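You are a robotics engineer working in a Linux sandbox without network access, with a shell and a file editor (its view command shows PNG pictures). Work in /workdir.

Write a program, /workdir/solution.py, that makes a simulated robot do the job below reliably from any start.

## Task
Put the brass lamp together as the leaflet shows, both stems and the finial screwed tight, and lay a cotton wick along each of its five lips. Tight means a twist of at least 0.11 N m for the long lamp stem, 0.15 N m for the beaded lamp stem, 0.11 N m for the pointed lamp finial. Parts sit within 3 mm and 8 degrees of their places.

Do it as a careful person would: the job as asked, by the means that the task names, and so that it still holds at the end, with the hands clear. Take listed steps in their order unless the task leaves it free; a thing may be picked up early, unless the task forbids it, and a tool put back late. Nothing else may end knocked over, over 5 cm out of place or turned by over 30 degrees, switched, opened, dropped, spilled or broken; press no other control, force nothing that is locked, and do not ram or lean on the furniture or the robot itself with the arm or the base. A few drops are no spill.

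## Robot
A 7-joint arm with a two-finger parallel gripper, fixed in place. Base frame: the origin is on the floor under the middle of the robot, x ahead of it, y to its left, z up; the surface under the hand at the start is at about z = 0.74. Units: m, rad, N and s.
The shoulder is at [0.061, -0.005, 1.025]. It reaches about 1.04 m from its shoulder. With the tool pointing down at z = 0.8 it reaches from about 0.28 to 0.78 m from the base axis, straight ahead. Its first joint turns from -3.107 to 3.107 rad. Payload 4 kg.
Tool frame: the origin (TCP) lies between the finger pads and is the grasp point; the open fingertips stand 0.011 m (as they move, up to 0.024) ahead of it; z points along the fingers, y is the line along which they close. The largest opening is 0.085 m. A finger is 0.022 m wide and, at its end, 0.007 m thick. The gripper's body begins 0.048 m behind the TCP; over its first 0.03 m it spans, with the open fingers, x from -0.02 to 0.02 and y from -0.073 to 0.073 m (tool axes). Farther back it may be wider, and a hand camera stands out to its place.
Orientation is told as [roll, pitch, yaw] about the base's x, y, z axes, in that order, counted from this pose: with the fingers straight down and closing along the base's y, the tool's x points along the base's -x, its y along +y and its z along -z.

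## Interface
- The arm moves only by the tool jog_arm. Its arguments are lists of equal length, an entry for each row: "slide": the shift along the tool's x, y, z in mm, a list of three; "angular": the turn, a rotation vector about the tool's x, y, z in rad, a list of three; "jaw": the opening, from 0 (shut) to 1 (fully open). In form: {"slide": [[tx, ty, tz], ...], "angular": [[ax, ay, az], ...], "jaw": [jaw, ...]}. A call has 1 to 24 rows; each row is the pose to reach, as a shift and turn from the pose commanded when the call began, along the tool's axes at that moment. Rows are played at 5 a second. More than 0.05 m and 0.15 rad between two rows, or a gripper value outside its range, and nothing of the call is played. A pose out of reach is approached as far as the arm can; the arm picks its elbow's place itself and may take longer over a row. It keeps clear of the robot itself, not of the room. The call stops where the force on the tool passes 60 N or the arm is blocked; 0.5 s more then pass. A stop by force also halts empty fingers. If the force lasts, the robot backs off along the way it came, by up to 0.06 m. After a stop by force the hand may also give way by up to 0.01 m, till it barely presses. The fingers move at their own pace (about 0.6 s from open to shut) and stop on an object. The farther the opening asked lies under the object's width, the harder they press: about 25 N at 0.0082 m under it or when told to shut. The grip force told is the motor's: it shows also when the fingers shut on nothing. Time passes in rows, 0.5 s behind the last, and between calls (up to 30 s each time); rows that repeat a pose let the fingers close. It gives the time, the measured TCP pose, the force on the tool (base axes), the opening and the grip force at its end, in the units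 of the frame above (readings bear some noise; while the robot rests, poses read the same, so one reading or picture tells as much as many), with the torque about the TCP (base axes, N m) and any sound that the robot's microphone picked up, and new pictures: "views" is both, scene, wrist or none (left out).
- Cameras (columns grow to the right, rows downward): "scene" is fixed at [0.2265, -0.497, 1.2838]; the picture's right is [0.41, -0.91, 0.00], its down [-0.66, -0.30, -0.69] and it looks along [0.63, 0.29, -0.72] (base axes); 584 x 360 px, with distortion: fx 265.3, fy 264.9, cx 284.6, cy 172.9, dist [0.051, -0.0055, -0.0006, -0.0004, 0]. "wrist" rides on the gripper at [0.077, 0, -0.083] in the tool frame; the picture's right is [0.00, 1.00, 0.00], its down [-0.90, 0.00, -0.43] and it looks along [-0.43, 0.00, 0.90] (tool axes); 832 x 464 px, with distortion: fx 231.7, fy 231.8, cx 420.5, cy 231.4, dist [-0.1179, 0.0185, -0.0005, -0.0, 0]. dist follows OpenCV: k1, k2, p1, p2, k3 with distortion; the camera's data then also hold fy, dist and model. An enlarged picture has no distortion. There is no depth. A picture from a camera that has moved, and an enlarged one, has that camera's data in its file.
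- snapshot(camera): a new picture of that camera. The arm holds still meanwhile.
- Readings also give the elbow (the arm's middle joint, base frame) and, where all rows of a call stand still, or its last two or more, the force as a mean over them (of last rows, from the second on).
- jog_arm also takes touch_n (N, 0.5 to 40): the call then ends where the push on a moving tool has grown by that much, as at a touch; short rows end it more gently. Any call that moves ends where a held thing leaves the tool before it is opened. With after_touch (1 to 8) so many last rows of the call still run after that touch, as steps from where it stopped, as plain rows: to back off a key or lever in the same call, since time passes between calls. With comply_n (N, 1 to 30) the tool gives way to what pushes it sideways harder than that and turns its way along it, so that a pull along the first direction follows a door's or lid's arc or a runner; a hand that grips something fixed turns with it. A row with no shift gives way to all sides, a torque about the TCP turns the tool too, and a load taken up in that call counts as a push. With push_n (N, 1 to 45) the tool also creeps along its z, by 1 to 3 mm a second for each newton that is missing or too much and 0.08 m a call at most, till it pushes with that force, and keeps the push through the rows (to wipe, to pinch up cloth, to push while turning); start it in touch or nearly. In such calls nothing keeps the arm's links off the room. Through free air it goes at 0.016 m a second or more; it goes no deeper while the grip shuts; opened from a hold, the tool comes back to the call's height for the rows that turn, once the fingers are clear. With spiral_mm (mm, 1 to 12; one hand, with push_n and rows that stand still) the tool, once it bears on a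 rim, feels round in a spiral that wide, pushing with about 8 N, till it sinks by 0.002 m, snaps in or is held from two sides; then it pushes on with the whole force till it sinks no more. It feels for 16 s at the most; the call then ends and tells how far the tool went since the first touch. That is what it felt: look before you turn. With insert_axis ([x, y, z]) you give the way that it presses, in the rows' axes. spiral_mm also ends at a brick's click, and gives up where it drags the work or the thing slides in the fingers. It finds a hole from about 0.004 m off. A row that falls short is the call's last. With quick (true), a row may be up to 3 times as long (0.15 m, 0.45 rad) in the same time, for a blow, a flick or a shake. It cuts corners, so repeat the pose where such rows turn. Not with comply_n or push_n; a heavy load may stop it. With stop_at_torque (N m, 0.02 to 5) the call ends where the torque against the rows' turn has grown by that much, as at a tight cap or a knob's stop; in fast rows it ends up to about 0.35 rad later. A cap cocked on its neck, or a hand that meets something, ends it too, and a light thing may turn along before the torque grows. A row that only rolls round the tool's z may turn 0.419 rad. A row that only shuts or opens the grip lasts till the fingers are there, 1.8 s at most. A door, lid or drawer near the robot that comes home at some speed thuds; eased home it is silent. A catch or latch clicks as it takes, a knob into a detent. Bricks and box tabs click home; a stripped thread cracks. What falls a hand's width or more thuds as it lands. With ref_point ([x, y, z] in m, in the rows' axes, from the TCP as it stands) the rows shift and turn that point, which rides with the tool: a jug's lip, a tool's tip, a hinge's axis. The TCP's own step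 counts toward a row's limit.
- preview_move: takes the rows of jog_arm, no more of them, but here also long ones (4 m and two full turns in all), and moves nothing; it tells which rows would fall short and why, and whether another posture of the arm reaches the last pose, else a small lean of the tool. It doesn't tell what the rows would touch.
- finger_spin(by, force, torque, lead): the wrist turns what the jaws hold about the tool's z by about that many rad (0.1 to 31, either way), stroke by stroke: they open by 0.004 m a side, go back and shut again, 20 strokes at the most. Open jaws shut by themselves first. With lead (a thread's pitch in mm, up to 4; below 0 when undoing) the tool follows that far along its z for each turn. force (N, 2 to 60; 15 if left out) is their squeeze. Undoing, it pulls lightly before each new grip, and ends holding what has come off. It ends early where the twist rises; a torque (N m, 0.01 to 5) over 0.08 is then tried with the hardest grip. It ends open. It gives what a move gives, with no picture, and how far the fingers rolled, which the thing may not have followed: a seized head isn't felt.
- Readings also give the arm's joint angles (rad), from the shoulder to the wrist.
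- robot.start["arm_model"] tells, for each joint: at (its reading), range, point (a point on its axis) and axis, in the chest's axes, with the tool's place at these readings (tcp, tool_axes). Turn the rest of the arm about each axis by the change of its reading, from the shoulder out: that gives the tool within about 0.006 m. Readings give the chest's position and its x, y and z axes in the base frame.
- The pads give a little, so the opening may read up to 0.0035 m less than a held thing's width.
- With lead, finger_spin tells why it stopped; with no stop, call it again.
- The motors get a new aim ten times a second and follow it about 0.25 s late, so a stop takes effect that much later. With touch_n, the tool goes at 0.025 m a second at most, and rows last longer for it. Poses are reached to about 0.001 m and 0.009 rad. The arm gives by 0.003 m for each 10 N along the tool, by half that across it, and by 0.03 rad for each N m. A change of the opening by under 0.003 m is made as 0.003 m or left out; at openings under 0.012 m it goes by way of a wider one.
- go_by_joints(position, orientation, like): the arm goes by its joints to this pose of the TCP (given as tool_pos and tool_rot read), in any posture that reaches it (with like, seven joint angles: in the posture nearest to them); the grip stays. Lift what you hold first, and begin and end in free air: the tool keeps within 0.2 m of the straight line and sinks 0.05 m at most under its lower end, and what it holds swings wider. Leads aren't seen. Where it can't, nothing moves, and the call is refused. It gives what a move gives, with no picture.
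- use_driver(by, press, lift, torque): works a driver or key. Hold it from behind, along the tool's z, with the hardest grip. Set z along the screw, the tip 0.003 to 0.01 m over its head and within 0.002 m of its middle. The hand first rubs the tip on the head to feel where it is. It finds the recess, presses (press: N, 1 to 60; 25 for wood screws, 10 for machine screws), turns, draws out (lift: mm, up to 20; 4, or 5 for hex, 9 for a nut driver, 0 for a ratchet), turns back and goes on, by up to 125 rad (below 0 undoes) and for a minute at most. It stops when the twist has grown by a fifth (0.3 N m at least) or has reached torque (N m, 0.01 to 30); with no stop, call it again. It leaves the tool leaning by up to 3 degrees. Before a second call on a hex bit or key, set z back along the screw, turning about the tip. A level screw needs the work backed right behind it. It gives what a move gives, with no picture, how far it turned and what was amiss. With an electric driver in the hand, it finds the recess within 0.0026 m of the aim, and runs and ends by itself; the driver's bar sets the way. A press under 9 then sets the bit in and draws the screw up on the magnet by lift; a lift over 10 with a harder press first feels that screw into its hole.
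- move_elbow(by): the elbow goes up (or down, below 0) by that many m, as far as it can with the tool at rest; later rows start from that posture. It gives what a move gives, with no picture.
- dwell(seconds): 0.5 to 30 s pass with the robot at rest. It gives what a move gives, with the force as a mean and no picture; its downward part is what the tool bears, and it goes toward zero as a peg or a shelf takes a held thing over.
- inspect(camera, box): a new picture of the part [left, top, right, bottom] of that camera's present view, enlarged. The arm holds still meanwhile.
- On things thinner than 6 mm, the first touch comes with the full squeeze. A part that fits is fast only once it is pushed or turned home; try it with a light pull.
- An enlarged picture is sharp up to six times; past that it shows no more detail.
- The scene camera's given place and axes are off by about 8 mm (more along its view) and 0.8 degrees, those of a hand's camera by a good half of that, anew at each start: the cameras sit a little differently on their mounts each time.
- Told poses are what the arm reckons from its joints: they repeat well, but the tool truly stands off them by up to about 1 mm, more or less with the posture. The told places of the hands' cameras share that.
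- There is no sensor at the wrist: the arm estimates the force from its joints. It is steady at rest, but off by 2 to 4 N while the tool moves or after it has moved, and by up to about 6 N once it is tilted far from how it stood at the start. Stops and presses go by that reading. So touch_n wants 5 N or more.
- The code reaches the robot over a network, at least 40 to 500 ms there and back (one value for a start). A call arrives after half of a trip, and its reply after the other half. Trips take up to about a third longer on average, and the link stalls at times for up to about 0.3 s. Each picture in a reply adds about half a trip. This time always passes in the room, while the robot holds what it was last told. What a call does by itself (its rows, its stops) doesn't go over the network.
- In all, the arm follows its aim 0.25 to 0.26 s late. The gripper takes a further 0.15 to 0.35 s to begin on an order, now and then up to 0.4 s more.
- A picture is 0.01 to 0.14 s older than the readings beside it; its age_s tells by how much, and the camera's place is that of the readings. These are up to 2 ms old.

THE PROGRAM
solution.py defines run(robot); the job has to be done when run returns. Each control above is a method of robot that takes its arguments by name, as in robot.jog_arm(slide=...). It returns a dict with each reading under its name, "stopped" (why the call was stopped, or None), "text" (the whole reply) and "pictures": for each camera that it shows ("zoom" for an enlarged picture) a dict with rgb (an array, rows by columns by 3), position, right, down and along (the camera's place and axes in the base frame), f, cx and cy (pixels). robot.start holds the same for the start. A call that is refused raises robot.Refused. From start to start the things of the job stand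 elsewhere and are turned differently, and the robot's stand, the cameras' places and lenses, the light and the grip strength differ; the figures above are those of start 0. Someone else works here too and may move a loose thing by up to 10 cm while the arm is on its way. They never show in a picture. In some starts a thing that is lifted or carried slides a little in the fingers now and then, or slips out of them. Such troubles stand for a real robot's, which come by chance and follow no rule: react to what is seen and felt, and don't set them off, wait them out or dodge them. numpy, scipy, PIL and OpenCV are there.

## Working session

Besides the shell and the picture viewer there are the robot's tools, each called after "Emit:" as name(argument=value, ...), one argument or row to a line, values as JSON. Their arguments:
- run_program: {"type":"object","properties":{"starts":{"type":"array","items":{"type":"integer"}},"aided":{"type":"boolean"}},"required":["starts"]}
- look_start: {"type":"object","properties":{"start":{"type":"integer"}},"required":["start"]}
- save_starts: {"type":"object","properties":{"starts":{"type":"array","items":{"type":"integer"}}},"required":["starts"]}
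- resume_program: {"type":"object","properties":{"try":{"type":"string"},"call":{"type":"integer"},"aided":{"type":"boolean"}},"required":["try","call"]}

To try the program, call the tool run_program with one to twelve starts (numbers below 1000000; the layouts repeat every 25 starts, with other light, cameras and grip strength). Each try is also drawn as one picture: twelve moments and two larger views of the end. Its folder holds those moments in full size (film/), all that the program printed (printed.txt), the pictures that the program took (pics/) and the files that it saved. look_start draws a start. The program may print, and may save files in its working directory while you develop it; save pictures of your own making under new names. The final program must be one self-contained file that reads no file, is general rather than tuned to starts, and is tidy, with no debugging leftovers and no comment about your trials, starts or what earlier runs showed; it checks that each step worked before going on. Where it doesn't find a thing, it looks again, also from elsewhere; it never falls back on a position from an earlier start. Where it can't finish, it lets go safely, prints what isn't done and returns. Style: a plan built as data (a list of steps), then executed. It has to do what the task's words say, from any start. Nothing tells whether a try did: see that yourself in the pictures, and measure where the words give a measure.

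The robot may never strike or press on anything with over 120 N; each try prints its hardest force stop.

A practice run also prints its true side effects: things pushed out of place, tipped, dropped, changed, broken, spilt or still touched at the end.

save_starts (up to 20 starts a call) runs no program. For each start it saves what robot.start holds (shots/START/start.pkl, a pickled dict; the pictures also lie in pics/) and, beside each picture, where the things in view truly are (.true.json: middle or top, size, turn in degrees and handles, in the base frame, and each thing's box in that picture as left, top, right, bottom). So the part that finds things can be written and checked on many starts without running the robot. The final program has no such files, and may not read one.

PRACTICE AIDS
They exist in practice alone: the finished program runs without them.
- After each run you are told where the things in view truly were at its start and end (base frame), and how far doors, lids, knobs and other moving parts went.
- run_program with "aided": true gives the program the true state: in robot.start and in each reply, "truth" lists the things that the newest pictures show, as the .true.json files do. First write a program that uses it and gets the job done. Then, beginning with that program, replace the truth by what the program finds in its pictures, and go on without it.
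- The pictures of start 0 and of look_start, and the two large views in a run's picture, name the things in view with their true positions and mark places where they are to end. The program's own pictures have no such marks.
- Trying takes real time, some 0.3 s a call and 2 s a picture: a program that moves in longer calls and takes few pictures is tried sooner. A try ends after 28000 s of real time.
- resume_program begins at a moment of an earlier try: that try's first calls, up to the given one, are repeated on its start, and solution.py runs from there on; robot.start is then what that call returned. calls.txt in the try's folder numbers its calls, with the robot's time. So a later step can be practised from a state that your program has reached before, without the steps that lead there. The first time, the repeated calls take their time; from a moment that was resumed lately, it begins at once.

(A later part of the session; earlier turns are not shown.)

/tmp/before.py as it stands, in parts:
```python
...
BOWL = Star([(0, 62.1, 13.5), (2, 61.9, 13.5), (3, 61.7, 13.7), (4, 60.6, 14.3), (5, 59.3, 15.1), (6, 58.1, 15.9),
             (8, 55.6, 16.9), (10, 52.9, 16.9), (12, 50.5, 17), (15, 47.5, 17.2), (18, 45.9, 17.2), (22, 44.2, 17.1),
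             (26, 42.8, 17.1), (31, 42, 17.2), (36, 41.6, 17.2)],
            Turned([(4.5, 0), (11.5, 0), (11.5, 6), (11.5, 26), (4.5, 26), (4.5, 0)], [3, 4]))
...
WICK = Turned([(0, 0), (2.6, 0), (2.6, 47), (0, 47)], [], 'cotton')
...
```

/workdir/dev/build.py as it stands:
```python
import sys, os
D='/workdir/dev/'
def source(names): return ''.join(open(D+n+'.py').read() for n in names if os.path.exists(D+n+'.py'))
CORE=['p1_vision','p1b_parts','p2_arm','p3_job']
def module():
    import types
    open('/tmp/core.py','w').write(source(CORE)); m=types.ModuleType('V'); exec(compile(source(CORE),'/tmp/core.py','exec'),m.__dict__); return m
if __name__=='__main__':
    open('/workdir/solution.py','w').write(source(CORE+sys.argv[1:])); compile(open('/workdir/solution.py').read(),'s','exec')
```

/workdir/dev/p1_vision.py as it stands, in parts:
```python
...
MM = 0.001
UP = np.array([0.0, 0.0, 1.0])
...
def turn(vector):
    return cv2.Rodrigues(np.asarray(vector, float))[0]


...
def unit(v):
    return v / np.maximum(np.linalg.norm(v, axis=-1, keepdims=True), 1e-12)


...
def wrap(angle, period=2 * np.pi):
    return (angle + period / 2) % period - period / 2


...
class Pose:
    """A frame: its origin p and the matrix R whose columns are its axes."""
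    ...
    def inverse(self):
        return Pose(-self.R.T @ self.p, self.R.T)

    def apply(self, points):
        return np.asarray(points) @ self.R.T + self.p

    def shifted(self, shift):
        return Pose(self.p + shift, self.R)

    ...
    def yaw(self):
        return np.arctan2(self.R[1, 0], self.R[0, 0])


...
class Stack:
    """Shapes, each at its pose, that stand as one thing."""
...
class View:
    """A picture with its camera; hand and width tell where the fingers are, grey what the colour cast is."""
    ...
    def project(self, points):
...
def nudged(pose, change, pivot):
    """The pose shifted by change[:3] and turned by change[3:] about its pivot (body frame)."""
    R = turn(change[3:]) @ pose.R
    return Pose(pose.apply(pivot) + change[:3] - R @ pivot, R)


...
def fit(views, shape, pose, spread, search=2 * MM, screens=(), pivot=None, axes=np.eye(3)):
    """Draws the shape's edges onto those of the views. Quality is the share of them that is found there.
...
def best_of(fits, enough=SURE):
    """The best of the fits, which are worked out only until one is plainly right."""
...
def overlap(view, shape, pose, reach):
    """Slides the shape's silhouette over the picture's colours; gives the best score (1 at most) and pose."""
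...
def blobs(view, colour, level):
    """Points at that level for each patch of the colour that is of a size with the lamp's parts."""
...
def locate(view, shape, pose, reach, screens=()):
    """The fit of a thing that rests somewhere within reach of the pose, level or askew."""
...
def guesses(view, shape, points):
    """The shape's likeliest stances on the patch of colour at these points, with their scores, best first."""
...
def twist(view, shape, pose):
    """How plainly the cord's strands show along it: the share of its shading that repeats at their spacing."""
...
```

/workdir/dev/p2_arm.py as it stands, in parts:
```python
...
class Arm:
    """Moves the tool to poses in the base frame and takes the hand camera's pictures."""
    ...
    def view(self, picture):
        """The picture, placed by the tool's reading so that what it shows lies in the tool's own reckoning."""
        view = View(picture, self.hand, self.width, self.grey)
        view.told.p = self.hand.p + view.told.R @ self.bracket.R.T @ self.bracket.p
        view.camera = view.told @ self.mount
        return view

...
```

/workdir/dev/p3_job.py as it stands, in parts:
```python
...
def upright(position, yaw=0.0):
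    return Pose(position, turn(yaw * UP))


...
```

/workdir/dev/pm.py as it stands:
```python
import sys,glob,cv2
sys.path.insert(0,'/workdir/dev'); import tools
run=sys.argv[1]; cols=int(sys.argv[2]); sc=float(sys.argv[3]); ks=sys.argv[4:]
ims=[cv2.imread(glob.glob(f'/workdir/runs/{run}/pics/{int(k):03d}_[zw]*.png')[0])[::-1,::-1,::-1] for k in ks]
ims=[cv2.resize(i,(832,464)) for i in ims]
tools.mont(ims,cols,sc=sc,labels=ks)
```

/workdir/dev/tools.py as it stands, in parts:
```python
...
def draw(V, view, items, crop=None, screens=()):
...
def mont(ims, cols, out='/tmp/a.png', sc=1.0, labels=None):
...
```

```bash
cd /workdir; cat runs/04[89]_*/dbg.txt runs/052_*/dbg.txt | grep "sight_lamp" | awk '{print $3, $4, $5, $6}' > /tmp/sl.txt; python3 - <<'E'
import numpy as np,collections
d=collections.defaultdict(list)
for l in open('/tmp/sl.txt'):
    a=l.split(); d[a[0]].append((float(a[1][1:]),int(a[2][1:]),int(a[3][1:])))
for k in sorted(d):
    v=np.array(d[k]); print(k,len(v),'q pct',np.percentile(v[:,0],[0,1,5,25,50,90]).round(2),'n',np.percentile(v[:,1],[0,5,50]).round(),'multi',(v[:,2]>1).mean().round(2))
E
grep -A3 -B1 "sight_lamp LAMP7" runs/052_start14/dbg.txt | grep -E "sight_lamp|RELEASE" | cut -c1-120 | head -40; python3 dev/pm.py 051_start14 3 0.6 214 215 217 220 221 223
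```

```text
LAMP1 63 q pct [0.71 0.72 0.73 0.75 0.78 0.96] n [239. 240. 267.] multi 0.0
LAMP2 42 q pct [0.71 0.71 0.72 0.75 0.79 0.83] n [230. 230. 320.] multi 0.0
LAMP3 63 q pct [0.68 0.7  0.75 0.8  0.85 0.91] n [285. 298. 395.] multi 0.0
LAMP4 44 q pct [0.63 0.63 0.65 0.72 0.78 0.86] n [305. 305. 434.] multi 0.0
LAMP5 44 q pct [0.45 0.5  0.62 0.72 0.78 0.86] n [173. 179. 377.] multi 0.0
LAMP6 63 q pct [0.68 0.71 0.74 0.78 0.81 0.89] n [330. 331. 516.] multi 0.05
LAMP7 489 q pct [0.52 0.56 0.6  0.68 0.72 0.79] n [402. 460. 637.] multi 0.29
[242] sight_lamp LAMP7 q0.68 n687 x21 [688.12 -97.91 739.39] tilt 0.1 foot [ 1.12  0.11 -0.61] 0
[265] sight_lamp LAMP7 q0.73 n860 x1 [688.28 -98.01 739.48] tilt 0.0 foot [ 1.26 -0.01 -0.52] 0
[267] sight_lamp LAMP7 q0.68 n751 x1 [687.86 -98.09 739.37] tilt 0.0 foot [ 0.86 -0.08 -0.63] 0
[270] RELEASE 2 [ 2.33 -0.04 10.02] [57.3  -0.27 -0.2 ] roll -0.2
[275] sight_lamp LAMP7 q0.69 n680 x1 [687.81 -97.72 739.29] tilt 0.0 foot [ 0.81  0.29 -0.71] 0
[291] sight_lamp LAMP7 q0.67 n701 x21 [688.45 -97.78 739.39] tilt 0.1 foot [ 1.41  0.21 -0.61] 0
[293] sight_lamp LAMP7 q0.70 n627 x1 [688.3  -97.85 739.38] tilt 0.1 foot [ 1.29  0.17 -0.62] 0
[295] RELEASE 3 [ 3.13  0.17 11.26] [57.3  -0.02 -0.04] roll -0.1
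[300] sight_lamp LAMP7 q0.71 n683 x1 [688.48 -97.45 739.48] tilt 0.1 foot [ 1.44  0.57 -0.52] 0
[315] sight_lamp LAMP7 q0.74 n612 x1 [687.71 -97.73 739.44] tilt 0.0 foot [ 0.71  0.28 -0.56] 0
[317] sight_lamp LAMP7 q0.85 n478 x1 [687.56 -97.99 739.46] tilt 0.1 foot [ 0.57 -0.02 -0.54] 0
[321] RELEASE 1 [2.54 0.03 9.92] [57.3   0.04 -0.11] roll 0.1
[326] sight_lamp LAMP7 q0.72 n618 x1 [687.81 -97.69 739.38] tilt 0.0 foot [ 0.82  0.31 -0.62] 0
[339] sight_lamp LAMP7 q0.65 n619 x21 [688.17 -96.97 739.49] tilt 0.1 foot [ 1.13  1.02 -0.51] 0
[341] sight_lamp LAMP7 q0.77 n482 x1 [688.26 -97.75 739.41] tilt 0.1 foot [ 1.23  0.25 -0.59] 0
[347] RELEASE 4 [ 3.64  0.37 10.51] [-57.3   -0.09   0.18] roll 0.1
[352] sight_lamp LAMP7 q0.69 n644 x1 [688.38 -97.3  739.54] tilt 0.1 foot [ 1.32  0.68 -0.46] 0
[365] sight_lamp LAMP7 q0.67 n555 x21 [687.81 -97.49 739.32] tilt 0.1 foot [ 0.78  0.48 -0.68] 0
[367] sight_lamp LAMP7 q0.83 n449 x1 [687.54 -97.87 739.45] tilt 0.1 foot [ 0.52  0.1  -0.55] 0
[369] RELEASE 0 [3.24 0.8  9.  ] [-57.3   -0.28   0.08] roll 0.2
[374] sight_lamp LAMP7 q0.66 n460 x21 [687.82 -97.13 739.47] tilt 0.1 foot [ 0.8   0.83 -0.53] 0
[377] sight_lamp LAMP7 q0.65 n460 x21 [687.85 -97.33 739.38] tilt 0.1 foot [ 0.83  0.64 -0.62] 0
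[380] sight_lamp LAMP7 q0.74 n620 x1 [687.74 -97.93 739.42] tilt 0.0 foot [ 0.75  0.07 -0.58] 0
[383] sight_lamp LAMP7 q0.66 n672 x21 [687.83 -97.91 739.38] tilt 0.0 foot [ 0.83  0.12 -0.62] 0
[388] sight_lamp LAMP7 q0.72 n684 x1 [688.35 -97.58 739.51] tilt 0.1 foot [ 1.3   0.44 -0.49] 0
[391] sight_lamp LAMP7 q0.70 n637 x1 [688.29 -96.99 739.53] tilt 0.1 foot [ 1.23  1.   -0.47] 0
```

View /tmp/a.png

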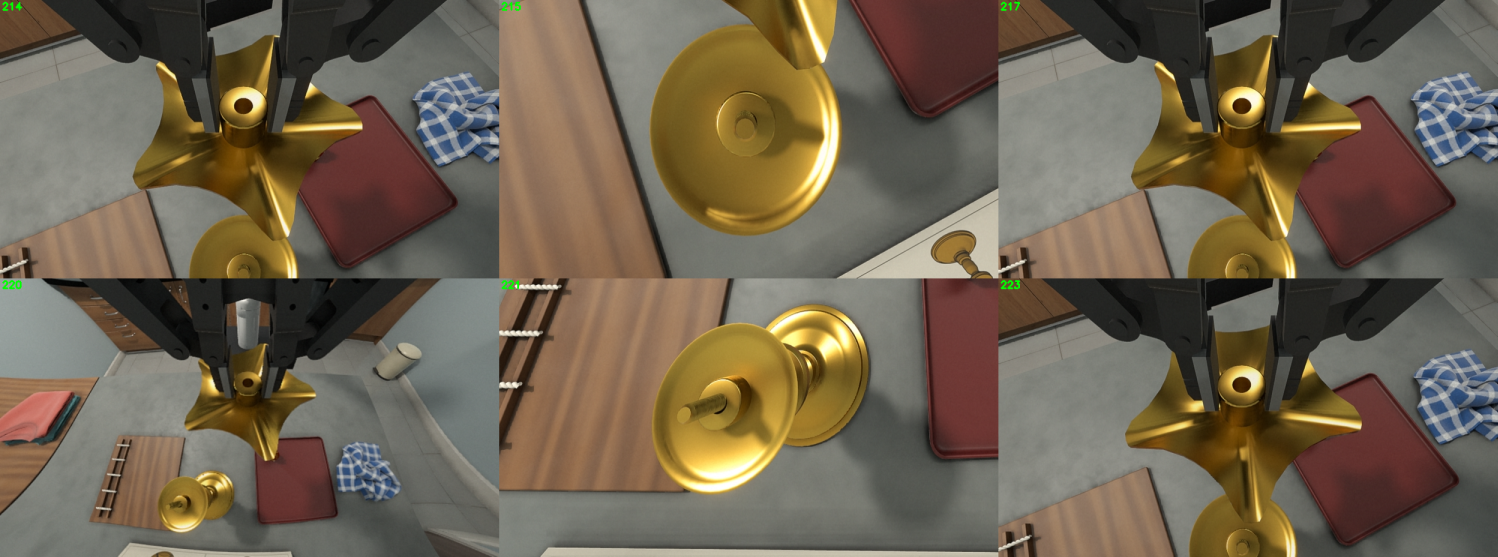

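```bash
cd /workdir; cat > dev/yawtest.py <<'E'
import sys,pickle,json,glob; sys.path.insert(0,'/workdir/dev')
import build,tools,numpy as np,cv2
V=build.module(); MM=V.MM
def load(run,k,state,width):
    st=pickle.load(open(state,'rb'))
    class R: start=st['start']
    arm=V.Arm(R); arm.mount=V.Pose(*st['mount'])
    f=glob.glob(f'/workdir/runs/{run}/pics/{k:03d}_[zw]*.json'); f=[x for x in f if 'true' not in x][0]
    j=json.load(open(f)); j['rgb']=cv2.imread(f.replace('.json','.png'))[:,:,::-1]
    v=V.View(j); arm.hand=v.told@arm.bracket.inverse(); arm.width=width
    v=arm.view(j); v.distance=v.camera.p[2]-0.9
    lamp=V.Stack([(getattr(V,n),V.Pose(p,R_)) for n,p,R_ in st['shapes']['lamp']])
    return v,lamp,V.Pose(*st['places']['lamp'])
if __name__=='__main__':
    ims=[]
    for k,w in ((376,0.005),(378,0.005),(387,0.06),(391,0.06)):
        v,lamp,pose=load('051_start14',k,'/workdir/runs/052_start14/state9.pkl',w)
        pose=pose.shifted([0,-0.0003,0])
        bowl=[p for s,p in lamp.members if s is V.BOWL][0]
        res=[]
        for sw in np.arange(-0.6,0.62,0.06):
            f=V.fit([v],lamp,pose@V.upright([0,0,0],sw),[3*MM,3*MM,0.3*MM,0.002,0.002,0.1],2*MM,[],lamp.height*V.UP)
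            g=V.fit([v],V.BOWL,f.pose@bowl,[0]*6,0.1*MM,[(s,f.pose@p) for s,p in lamp.members if s is V.FINIAL])
            res.append((np.degrees(V.wrap((f.pose@bowl).yaw,V.BOWL.period)),f.quality,f.count,g.quality,g.count,f))
        print(k,' | '.join('%.0f %.2f/%d %.2f/%d'%r[:5] for r in res))
        b=max(res,key=lambda r:r[1]); ims.append(tools.draw(V,v,[(lamp,b[-1].pose)]))
    tools.mont(ims,2)
E
python3 dev/yawtest.py
```

```text
376 29 0.52/839 0.17/233 | 33 0.51/840 0.16/236 | -35 0.50/836 0.13/237 | -32 0.50/833 0.15/236 | -28 0.52/826 0.23/236 | -26 0.52/822 0.20/236 | -22 0.51/829 0.16/235 | -18 0.53/819 0.19/232 | -16 0.52/814 0.18/228 | -12 0.52/809 0.17/226 | -10 0.53/812 0.17/225 | -6 0.52/817 0.16/225 | -1 0.53/815 0.17/227 | 3 0.56/820 0.23/229 | 6 0.61/828 0.47/231 | 6 0.62/827 0.47/231 | 12 0.54/839 0.24/236 | 15 0.54/839 0.22/233 | 19 0.53/839 0.21/233 | 22 0.53/840 0.20/232 | 26 0.53/840 0.19/232
378 29 0.65/685 0.15/80 | 31 0.65/684 0.11/77 | 35 0.66/685 0.15/78 | -34 0.64/685 0.07/83 | -30 0.65/692 0.14/83 | -27 0.64/689 0.11/83 | -23 0.64/681 0.08/76 | -19 0.66/683 0.18/76 | -17 0.64/685 0.12/79 | -12 0.64/706 0.17/91 | -9 0.64/718 0.19/102 | -6 0.65/719 0.24/104 | -2 0.66/722 0.23/109 | 2 0.64/725 0.16/109 | 4 0.67/729 0.28/109 | 8 0.66/727 0.24/109 | 13 0.66/725 0.23/109 | 13 0.65/723 0.21/109 | 17 0.64/723 0.14/109 | 22 0.65/712 0.17/94 | 25 0.65/690 0.13/84
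387 30 0.48/691 0.09/240 | 33 0.48/689 0.07/240 | -36 0.48/678 0.11/240 | -33 0.47/669 0.10/239 | -29 0.45/654 0.06/239 | -25 0.45/648 0.09/239 | -23 0.45/650 0.12/240 | -19 0.44/674 0.08/240 | -16 0.46/648 0.11/240 | -12 0.47/656 0.10/240 | -9 0.48/664 0.12/239 | -5 0.51/675 0.14/239 | -1 0.50/693 0.13/240 | 3 0.53/690 0.17/242 | 6 0.60/690 0.35/242 | 6 0.60/690 0.35/242 | 12 0.52/688 0.13/247 | 16 0.49/683 0.09/243 | 19 0.50/682 0.10/242 | 22 0.47/683 0.07/241 | 26 0.48/688 0.10/240
391 29 0.46/694 0.12/241 | 32 0.45/695 0.11/242 | -36 0.45/693 0.11/244 | -33 0.45/690 0.14/245 | -29 0.46/680 0.11/238 | -26 0.46/688 0.12/242 | -22 0.45/689 0.08/239 | -17 0.46/690 0.11/240 | -15 0.47/696 0.12/240 | -12 0.46/693 0.11/239 | -8 0.47/676 0.12/239 | -5 0.47/671 0.12/239 | -1 0.50/654 0.16/239 | 3 0.53/663 0.21/239 | 6 0.59/684 0.41/239 | 7 0.57/683 0.34/239 | 10 0.50/660 0.20/240 | 15 0.46/662 0.17/239 | 19 0.46/674 0.13/239 | 22 0.45/682 0.12/239 | 26 0.45/692 0.12/240
```

View /tmp/a.png

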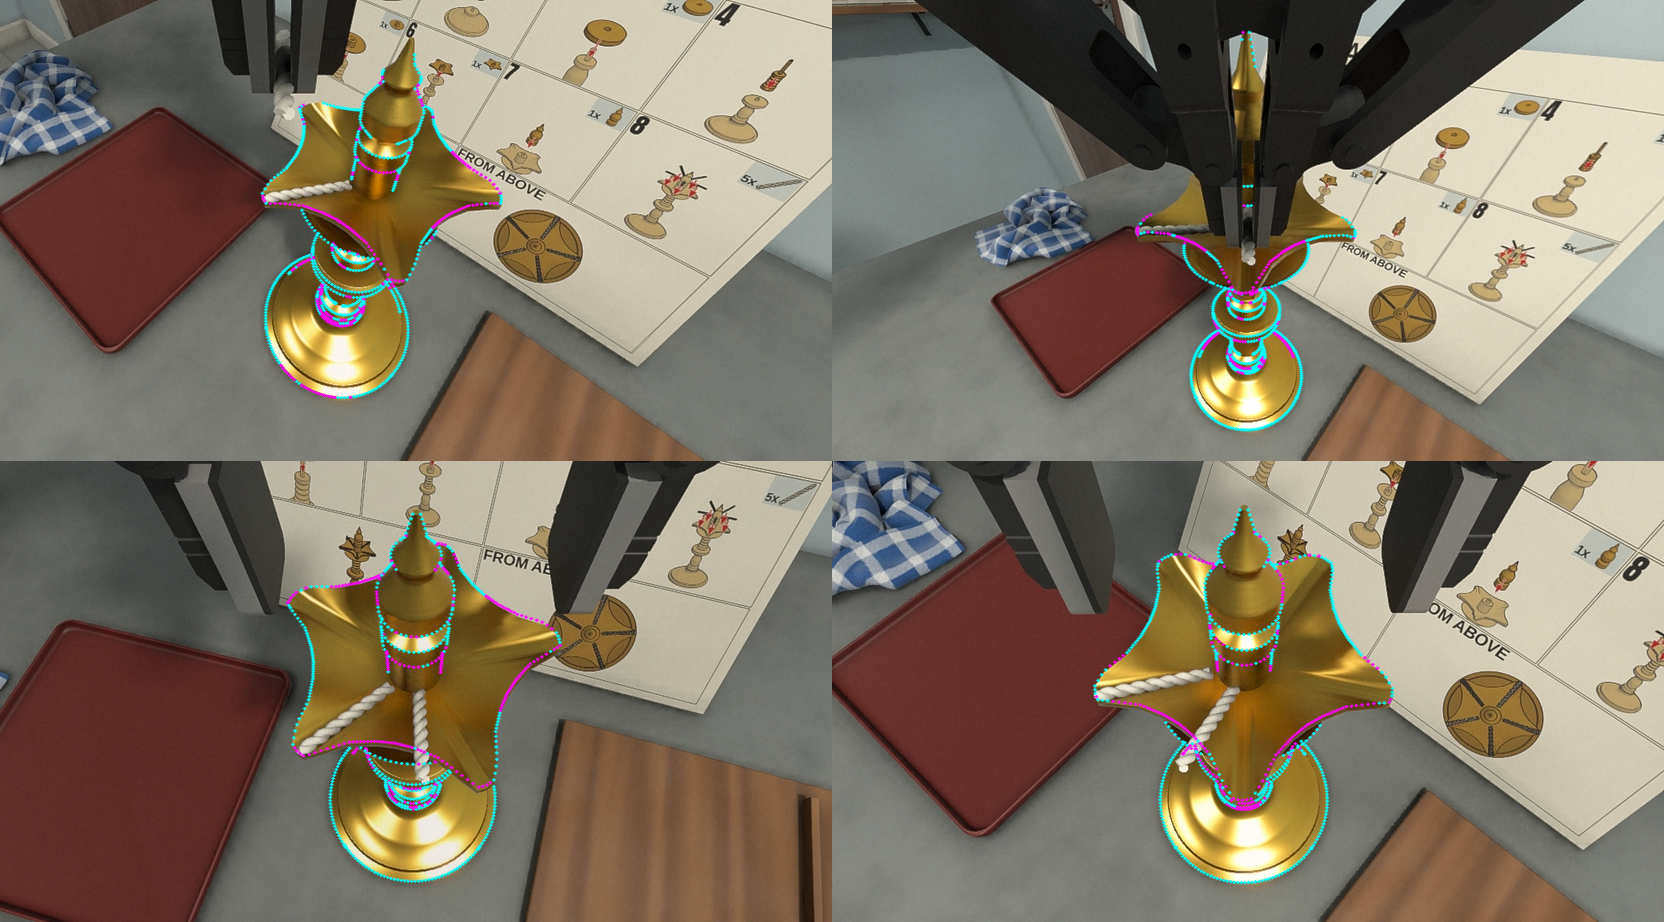

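```bash
cd /workdir; ls runs/051_start21/pics | grep png | awk -F_ '$1>255 && $1<330' | tr '\n' ' '; python3 - <<'E'
import glob,re,subprocess
ks=sorted(int(re.match(r'(\d+)',f.split('/')[-1])[1]) for f in glob.glob('/workdir/runs/051_start21/pics/*_zoom.png'))
ks=[k for k in ks if 268<k<305][:9]+[422,434,447]
subprocess.run(['python3','dev/pm.py','051_start21','3','0.55']+[str(k) for k in ks])
E
cp /tmp/a.png /tmp/b.png; python3 - <<'E'
import sys,cv2; sys.path.insert(0,'/workdir/dev'); import tools
ims=[cv2.imread(f'/workdir/runs/051_start{r}/pics/{k}_zoom.png')[::-1,::-1,::-1] for r,k in ((15,537),(15,545),(18,449),(18,457))]
tools.mont(ims,2,sc=0.7,labels=['15','15','18','18'])
E
```

```text
258_zoom.png 259_zoom.png 262_wrist.png 263_zoom.png 264_zoom.png 265_zoom.png 266_zoom.png 267_zoom.png 268_zoom.png 269_zoom.png 270_zoom.png 273_zoom.png 275_zoom.png 289_zoom.png 291_zoom.png 292_zoom.png 302_zoom.png 303_zoom.png 306_zoom.png 307_zoom.png 319_zoom.png 320_zoom.png 325_zoom.png 326_zoom.png 328_zoom.png 
```

View /tmp/b.png

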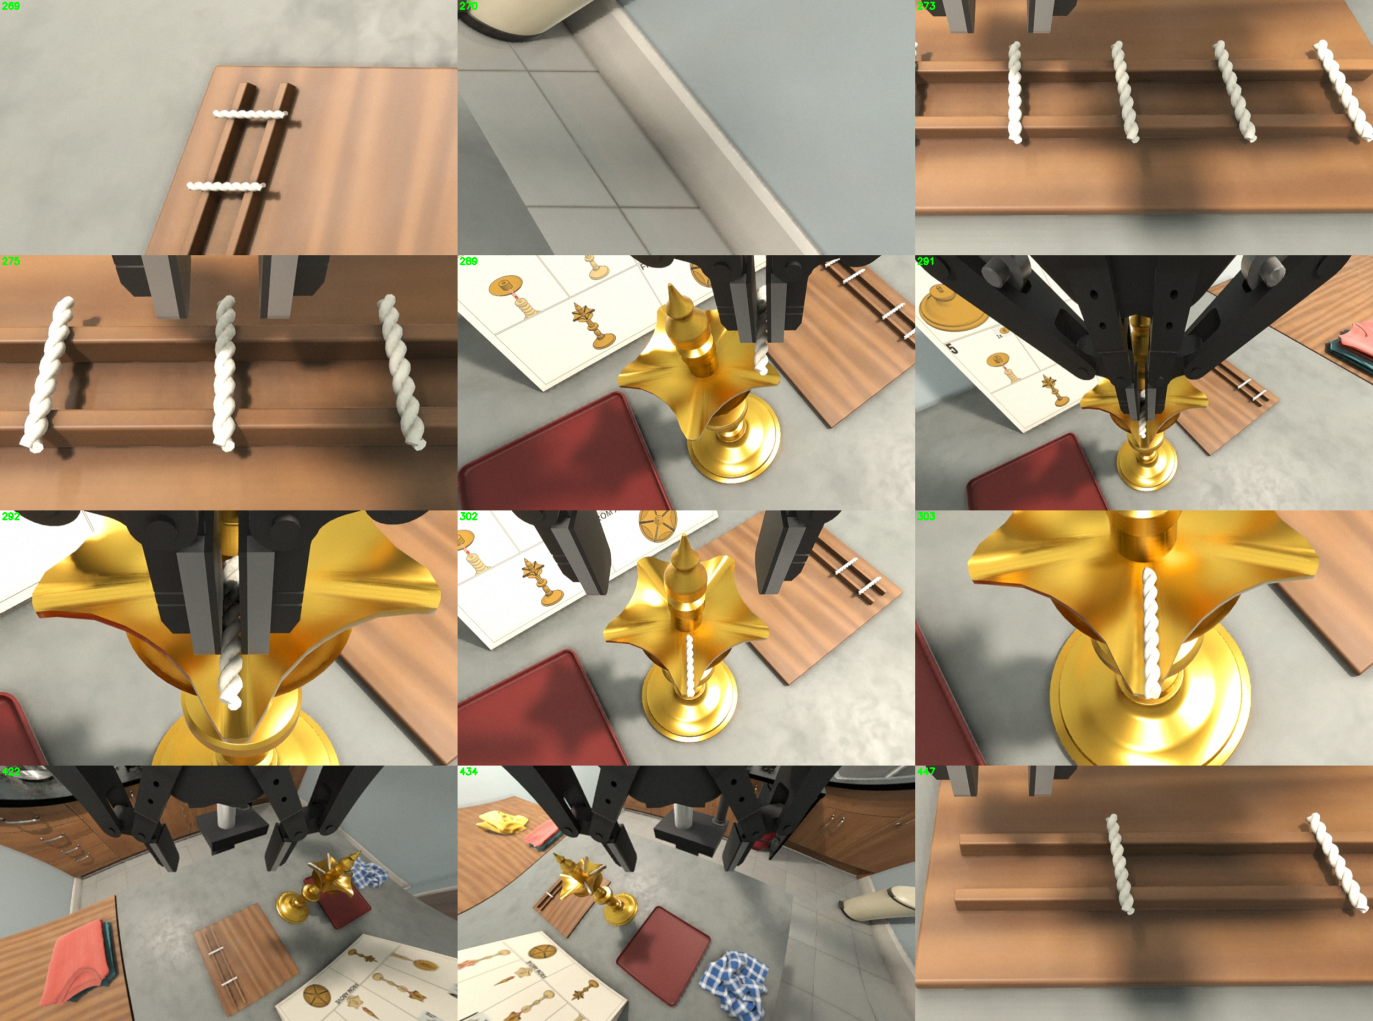

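View /tmp/a.png

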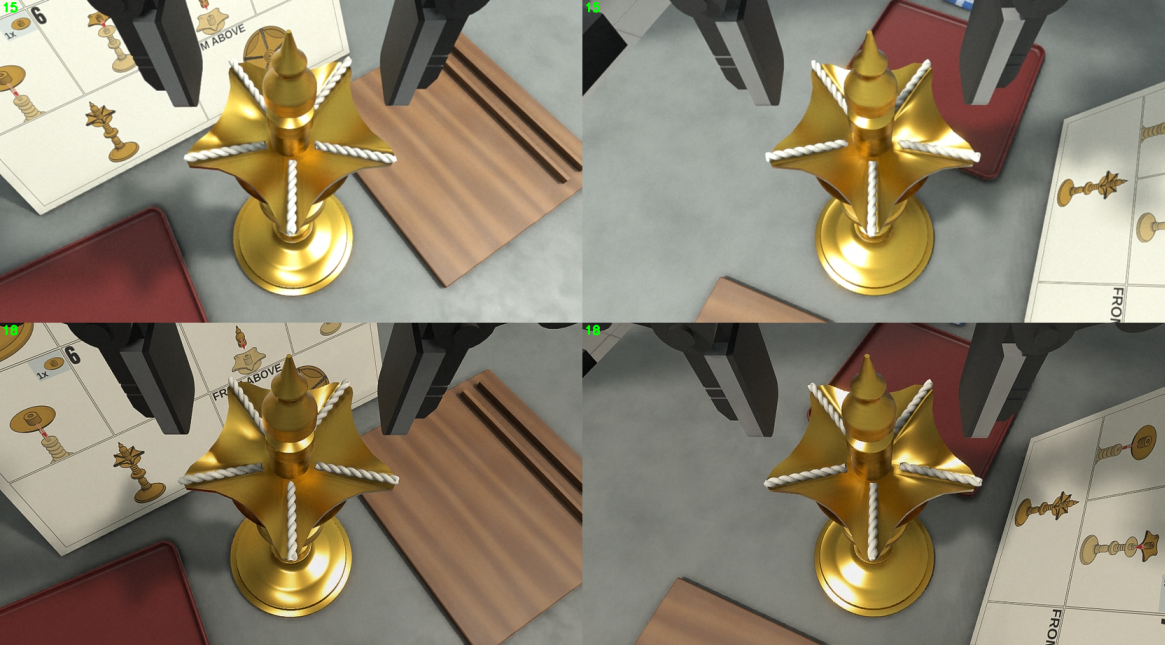

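```bash
cd /workdir; cat > dev/liptest.py <<'E'
import sys,pickle,json,glob,re; sys.path.insert(0,'/workdir/dev')
import yawtest,tools,numpy as np,cv2
V=yawtest.V; MM=V.MM
def lipfit(run,k,state,shift=(0,0,0)):
    """k: zoom of lamp, k+1: zoom of lip"""
    v,lamp,pose=yawtest.load(run,k,state,0.06)
    f=V.best_of((V.fit([v],lamp,pose@V.upright([0,0,0],sw),[3*MM,3*MM,0.3*MM,0.002,0.002,0.1],2*MM,[],lamp.height*V.UP) for sw in sorted(np.arange(-0.6,0.62,0.06),key=abs)),0.72)
    bowl=f.pose@[p for s,p in lamp.members if s is V.BOWL][0]
    w,_,_=yawtest.load(run,k+1,state,0.06)
    cam=np.arctan2(*(w.camera.p-bowl.p)[1::-1])
    lip=V.upright(bowl.p,cam+V.wrap(bowl.yaw-cam,V.BOWL.period))@V.Pose(V.LIP_MIDDLE,V.turn([0,-V.LIP_SLOPE,0]))
    w.distance=w.camera.p[2]-lip.p[2]
    pose=lip@V.Pose([-V.WICK.height/2,0,0],V.turn([0,np.pi/2,0]))
    starts=(V.overlap(w,V.WICK,V.nudged(pose,np.r_[0,0,0,s*V.UP],V.WICK.middle),10*MM)[1] for s in (0,0.12,-0.12))
    g=V.best_of(V.fit([w],V.WICK,s,[4*MM,4*MM,0.5*MM,0,0.02,0.1],axes=lip.R) for s in starts)
    return w,g,lip
if __name__=='__main__':
    ims=[]
    for run,ks in (('051_start21',(302,306,543,547,550,555,558)),('051_start14',(391,495,552))):
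        for k in ks:
            w,g,lip=lipfit(run,k,f'/workdir/runs/052_{run[4:]}/state9.pkl')
            print(run,k,'q %.2f twist %.2f'%(g.quality,V.twist(w,V.WICK,g.pose)),(lip.inverse()@g.pose).apply(V.WICK.middle)*1000)
            c=w.project(lip.p).astype(int); ims.append(w.rgb[:,max(c[0]-80,0):c[0]+80][::-1,::-1])
    tools.mont(ims,10)
E
python3 dev/liptest.py
```

```text
051_start21 302 q 0.79 twist 0.19 [ 0.584  1.997 -0.244]
051_start21 306 q 0.78 twist 0.31 [ 0.602  2.087 -0.327]
051_start21 543 q 0.81 twist 0.61 [ 1.644  0.152 -0.326]
051_start21 547 q 0.81 twist 0.54 [ 0.163  0.051 -0.227]
051_start21 550 q 0.79 twist 0.45 [ 1.528  0.243 -0.35 ]
051_start21 555 q 0.79 twist 0.56 [ 0.016  0.823 -0.055]
051_start21 558 q 0.80 twist 0.54 [ 1.403 -0.945 -0.351]
051_start14 391 q 0.16 twist 0.05 [ 0.573 -4.471  0.264]
051_start14 495 q 0.36 twist 0.02 [ 9.076  1.743 -1.376]
051_start14 552 q 0.37 twist 0.06 [ 1.866  2.205 -0.357]
```

View /tmp/a.png

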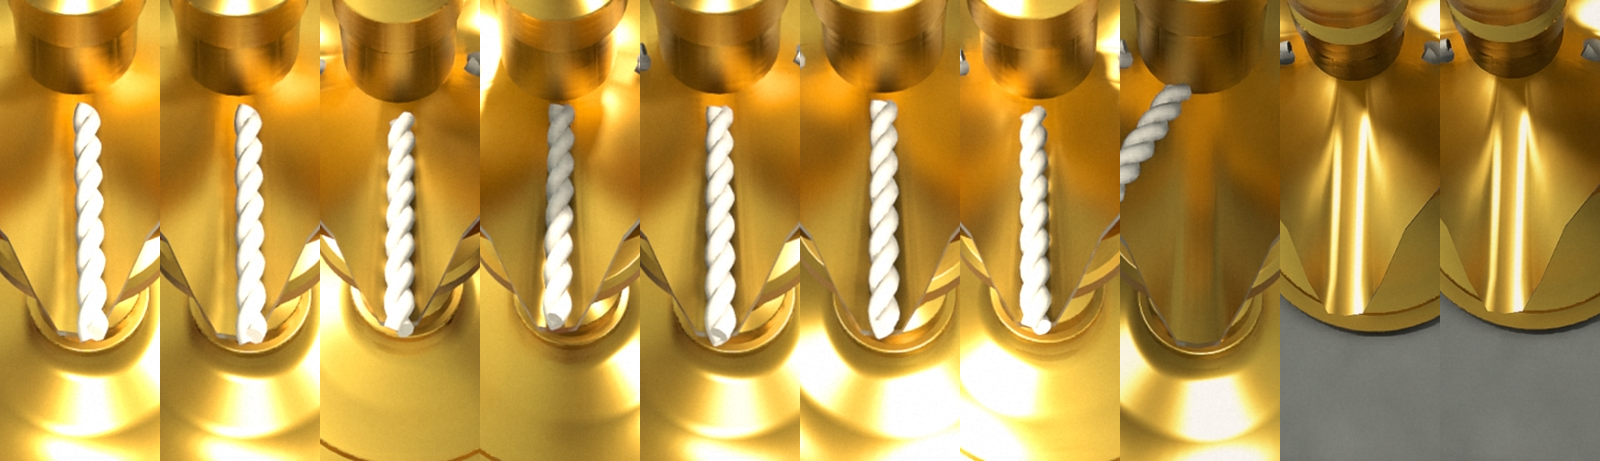

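```bash
cd /workdir; cat > dev/twistset.py <<'E'
import sys,pickle,json,glob,re,os; sys.path.insert(0,'/workdir/dev')
import yawtest,tools,numpy as np,cv2
from multiprocessing import Pool
V=yawtest.V; MM=V.MM
def one(args):
    run,state=args; out=[]
    pics=sorted((int(os.path.basename(f).split('_')[0]),os.path.basename(f).split('_')[1][:-4]) for f in glob.glob(f'/workdir/runs/{run}/pics/*.png') if 'scene' not in f)
    wides=[k for k,t in pics if t=='wrist' and k>150][:6]; D=dict(pics)
    for k in wides:
        wide,lamp,pose=yawtest.load(run,k,state,0.085); wide.distance=max(wide.camera.p[2]-0.74,0.1)
        B=list(V.blobs(wide,'cotton',0.755))+[p for p in V.blobs(wide,'cotton',0.955) if np.linalg.norm(p.mean(0)[:2]-pose.p[:2])<0.062]
        j=k+1
        while D.get(j)=='zoom' and B:
            v,_,_=yawtest.load(run,j,state,0.085)
            pts=min(B,key=lambda p:np.linalg.norm(v.project(p.mean(0))-v.size/2)); v.distance=v.camera.p[2]-pts[0,2]
            for score,p in V.guesses(v,V.WICK,pts)[:2]:
                if score>0.45:
                    f=V.locate(v,V.WICK,p,4*MM)
                    if f.quality>0.4:
                        out.append(dict(run=run,k=j,q=f.quality,p=f.pose.p,R=f.pose.R,state=state,dist=v.distance,z=pts[0,2]))
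                    break
            j+=1
    return out
if __name__=='__main__':
    jobs=[(os.path.basename(r),r+'/state8.pkl') for r in sorted(glob.glob('/workdir/runs/04[689]_*')+glob.glob('/workdir/runs/052_*')) if os.path.exists(r+'/state8.pkl')]
    jobs+=[('051_start21','/workdir/runs/052_start21/state8.pkl'),('051_start14','/workdir/runs/052_start14/state8.pkl')]
    with Pool(6) as P: res=sum(P.map(one,jobs),[])
    pickle.dump(res,open('/tmp/tw.pkl','wb')); print(len(res))
E
nproc; time python3 dev/twistset.py
```

```text
2
298
real	0m38.518s
user	1m11.232s
sys	0m1.128s
```

```bash
cd /workdir; cat > dev/twist2.py <<'E'
import sys,pickle,json,glob,re,os; sys.path.insert(0,'/workdir/dev')
import yawtest,liptest,tools,numpy as np,cv2
from scipy.ndimage import gaussian_filter1d
V=yawtest.V; MM=V.MM; UP=V.UP
def lines(view,shape,pose,offs):
    along=np.arange(3*MM,shape.height-3*MM,0.4*MM)
    across=V.unit(np.cross(pose.axis,view.camera.p-pose.p))
    pts=pose.apply(along[:,None]*UP)+np.array(offs)[:,None,None]*MM*across
    px=view.project(pts).astype(np.float32)
    shade=np.log(cv2.remap(view.colours,px,None,cv2.INTER_LINEAR).sum(2)+20)
    shade-=gaussian_filter1d(shade,6)
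    waves=np.exp(2j*np.pi*along/(np.arange(5.5,7.0,0.1)[:,None]*MM))
    return 2*np.abs(shade@waves.T/len(along))**2/(shade.var(1)[:,None]+0.01**2)
res=pickle.load(open('/tmp/tw.pkl','rb')); rows=[]
def crop(v,pose):
    a,b=v.project(pose.apply([[0,0,-0.006],[0,0,0.053]])); d=(b-a); n=np.array([-d[1],d[0]])/np.linalg.norm(d); L=np.linalg.norm(d)
    M=cv2.getAffineTransform(np.float32([a,b,a+n*L*0.15]),np.float32([[20,0],[20,130],[20+19.5,0]])); return cv2.warpAffine(np.ascontiguousarray(v.rgb),M,(40,130))
for r in res:
    v,_,_=yawtest.load(r['run'],r['k'],r['state'],0.085); pose=V.Pose(r['p'],r['R'])
    L=lines(v,V.WICK,pose,[-2.2,-1.5,0,1.5,2.2]); rows.append((r['run'],r['k'],r['q'],L[2].max(),L[1:4].mean(0).max(),L[[0,2,4]].mean(0).max(),L.mean(0).max(),crop(v,pose)))
for run,ks in (('051_start21',(302,306,543,547,550)),('051_start14',(391,495,552))):
    for k in ks:
        v,g,lip=liptest.lipfit(run,k,f'/workdir/runs/052_{run[4:]}/state9.pkl'); L=lines(v,V.WICK,g.pose,[-2.2,-1.5,0,1.5,2.2])
        rows.append((run,k,g.quality,L[2].max(),L[1:4].mean(0).max(),L[[0,2,4]].mean(0).max(),L.mean(0).max(),crop(v,g.pose)))
rows.sort(key=lambda r:r[6]); pickle.dump(rows,open('/tmp/tw2.pkl','wb'))
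low=[r for r in rows if min(r[3:7])<0.36]; print(len(rows),len(low))
ims=[]
for r in low[:120]:
    im=np.zeros((190,46,3),np.uint8); im[:130,:40]=r[7]
    for i,x in enumerate((r[2],r[3],r[5],r[6])): cv2.putText(im,'%02d'%(100*x),(6,143+14*i),0,0.45,(255,255,0) if i else (0,255,0),1)
    ims.append(im)
tools.mont(ims,30)
E
python3 dev/twist2.py
```

```text
306 121
```

View /tmp/a.png

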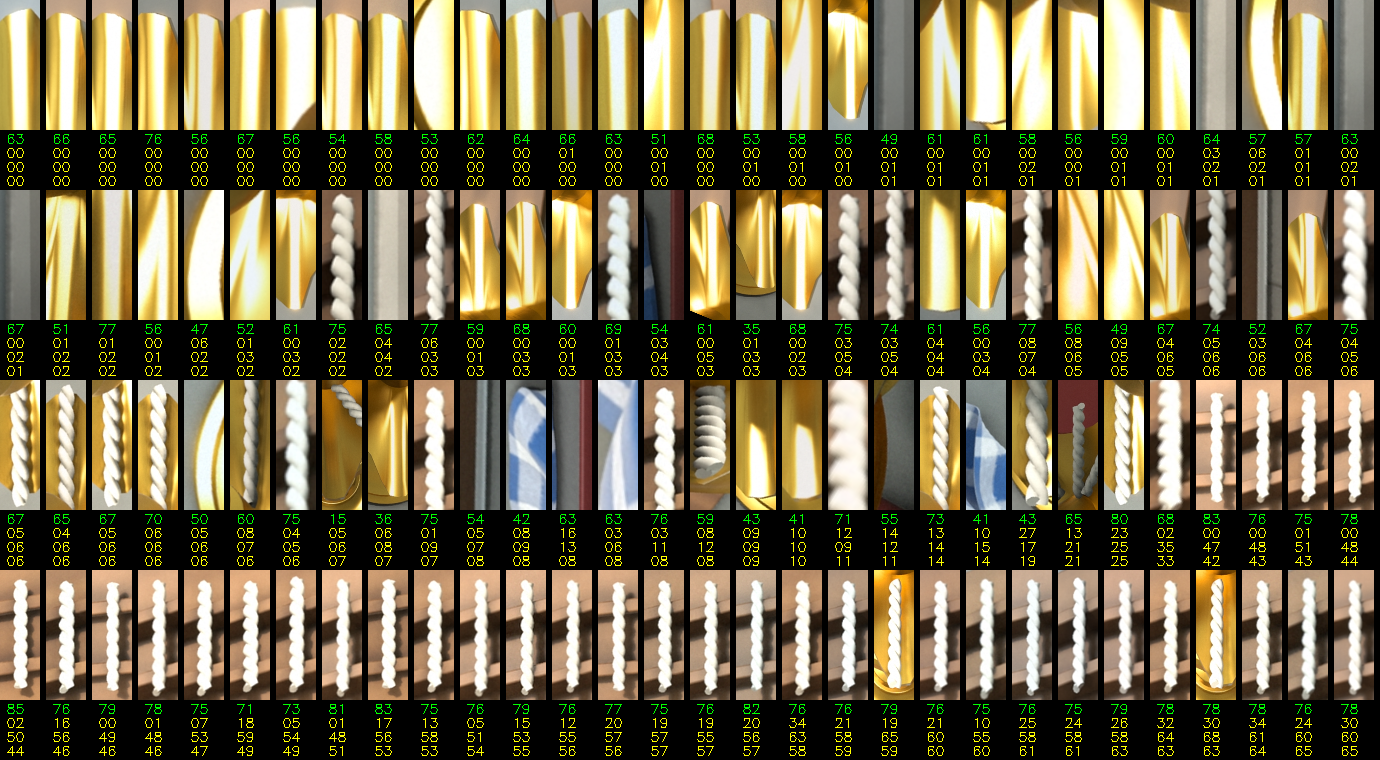

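```bash
cd /workdir; cat > dev/yawset.py <<'E'
import sys,pickle,json,glob,re,os; sys.path.insert(0,'/workdir/dev')
import yawtest,tools,numpy as np,cv2
from multiprocessing import Pool
V=yawtest.V; MM=V.MM
def one(run):
    calls=[int(l.split()[0]) for l in open(f'/workdir/runs/{run}/calls.txt') if l.split()[-1] in ('inspect','snapshot')]
    files=sorted(int(os.path.basename(f).split('_')[0]) for f in glob.glob(f'/workdir/runs/{run}/pics/*.png') if 'scene' not in f)
    pic=dict(zip(calls[::-1],files[::-1])); L=open(f'/workdir/runs/{run}/dbg.txt').read().splitlines(); out=[]
    for i,l in enumerate(L):
        m=re.match(r'\[(\d+)\] sight_lamp LAMP7',l)
        if not m: continue
        nxt=L[i+1]; kind='close' if 'wickhold' in nxt else 'lip' if 'in_lip' in nxt else 'aside' if 'sight_lamp' in nxt else 'other'
        if kind=='other' or sum(o[1]==kind for o in out)>=5: continue
        v,lamp,pose=yawtest.load(run,pic[int(m[1])],f'/workdir/runs/{run}/state13.pkl',0.06 if kind=='lip' else 0.005)
        res=[]
        for sw in np.arange(-0.6,0.62,0.06):
            f=V.fit([v],lamp,pose@V.upright([0,0,0],sw),[3*MM,3*MM,0.3*MM,0.002,0.002,0.1],2*MM,[],lamp.height*V.UP)
            res.append((np.degrees(V.wrap(f.pose.yaw-pose.yaw,V.BOWL.period)),f.quality))
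        out.append((run,kind,np.array(res)))
    return out
if __name__=='__main__':
    runs=[os.path.basename(r) for r in sorted(glob.glob('/workdir/runs/049_*')+glob.glob('/workdir/runs/052_*'))]
    with Pool(2) as P: res=sum(P.map(one,runs),[])
    pickle.dump(res,open('/tmp/yaw.pkl','wb'))
E
time python3 dev/yawset.py; python3 - <<'E'
import pickle,numpy as np
np.set_printoptions(suppress=True,precision=2,linewidth=150)
res=pickle.load(open('/tmp/yaw.pkl','rb'))
for kind in ('aside','close','lip'):
    R=[r for _,k,r in res if k==kind]
    true=np.array([r[np.abs(r[:,0])<4,1].max() for r in R]); wrong=np.array([r[np.abs(r[:,0])>6,1].max() for r in R])
    print(kind,len(R),'true',np.percentile(true,[0,10,50,100]),'wrong',np.percentile(wrong,[0,50,90,100]),'margin',np.percentile(true-wrong,[0,5,25,50]),'yaw err from 0',np.percentile(np.abs([r[10,0] for r in R]),[50,90,100]))
E
```

```text
aside 65 true [0.2  0.25 0.65 0.81] wrong [0.17 0.52 0.59 0.63] margin [-0.1  -0.01  0.03  0.12] yaw err from 0 [0.27 0.97 1.39]
close 65 true [0.3  0.36 0.71 0.88] wrong [0.28 0.67 0.74 0.8 ] margin [-0.21 -0.01  0.02  0.04] yaw err from 0 [0.34 1.16 2.06]
lip 65 true [0.2  0.56 0.71 0.82] wrong [0.18 0.5  0.55 0.57] margin [0.01 0.03 0.1  0.2 ] yaw err from 0 [0.07 0.59 1.42]
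real	5m44.376s
user	10m44.962s
sys	0m0.428s
```

```bash
cd /workdir; grep -c "DEBUG TAIL" solution.py; grep -n "def sight_lamp" -A 18 dev/p3_job.py; grep -n "def twist" -A 14 dev/p1_vision.py; grep -n "def put_in_lip" -A 20 dev/p3_job.py
```

```text
1
379:    def sight_lamp(self, *screens):
380-        """Measures anew where the top of the lamp stands; forgets the lamp if it is no longer there."""
381-        lamp, pose = self.shapes['lamp'], self.places.pop('lamp')
382-        view = self.arm.zoom(np.vstack([box_round(*thing, 5 * MM) for thing in ((lamp, pose), *screens)]))
383-        spread, top = [3 * MM, 3 * MM, 0.3 * MM, 0.002, 0.002, 0.1], lamp.height * UP
384-        swings = sorted(np.arange(-0.6, 0.62, 0.06), key=abs) if lamp.period else [0]
385-        starts = (pose @ upright([0, 0, 0], swing) for swing in swings)
386-        screens = [*screens, *self.screens()]
387-        found = best_of((fit([view], lamp, start, spread, 2 * MM, screens, top) for start in starts), 0.68)
388-        if found.quality < 0.38:
389-            raise Trouble('the lamp is not where it was')
390-        base = flat(found.pose.apply(top)) + self.table * UP
391-        self.places['lamp'] = upright(base, found.pose.yaw if lamp.period else 0)
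392-        return view
393-
394-    def put_on(self, name):
395-        """Lowers the held part over the stud until it rests on its seat or on the start of its thread."""
396-        arm, part, stud = self.arm, PARTS[name], self.shapes['lamp'].height
397-
562:def twist(view, shape, pose):
563-    """How plainly the cord's strands show along it: the share of its shading that repeats at their spacing."""
564-    along = np.arange(3 * MM, shape.height - 3 * MM, 0.4 * MM)
565-    pixels = view.project(pose.apply(along[:, None] * UP)).astype(np.float32)
566-    shade = np.log(cv2.remap(view.colours, pixels[None], None, cv2.INTER_LINEAR)[0].sum(1) + 20)
567-    shade -= gaussian_filter1d(shade, 6)
568-    waves = np.exp(2j * np.pi * along / (np.arange(5.5, 7.0, 0.1)[:, None] * MM))
569-    return 2 * np.max(np.abs(waves @ shade / len(along))) ** 2 / (shade.var() + 0.01 ** 2)
570-
571-
572-def believed(view, shape, found):
573-    """Whether the fit is good enough to be the thing; a wick also has to show its strands."""
574-    return found.quality > FAIR and (shape.colour == 'brass' or twist(view, shape, found.pose) > 0.28)
565:    def put_in_lip(self, number):
566-        """Brings the held wick in from the side, clear of the finial, and lets it go just over the lip."""
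567-        arm, hand, name = self.arm, self.over_lip(number, self.hold), self.held
568-        outward = unit(flat(self.lip(number).R[:, 0]))
569-        aside = min((side * 50 * MM * np.cross(UP, outward) for side in (1, -1)),
570-                    key=lambda shift: arm.stretch(hand.shifted(shift)))
571-        self.travel(arm.drawn_in(hand.shifted(aside + 85 * MM * UP)))
572-        self.sight_lamp()
573-        hand = self.over_lip(number, self.hold)
574-        near = hand.shifted(6 * MM * outward + 18 * MM * UP)
575-        arm.go(arm.drawn_in(near.shifted(aside + 10 * MM * UP)), near, hand.shifted(7 * MM * UP), pace=0.02)
576-        self.sight_lamp()
577-        self.check_wick_hold()
578-        self.ease_down(self.over_lip(number, self.hold), self.hold.apply(WICK.middle))
579-        self.let_go(6.5 * MM)
580-        del self.places[name]
581-        arm.go(near, opening=0.06)
582-
583-    def in_lip(self, number):
584-        """Looks at the lip; gives the pose of the wick that lies along it, in the lip's frame, or None."""
585-        arm, lip = self.arm, self.lip(number)
```

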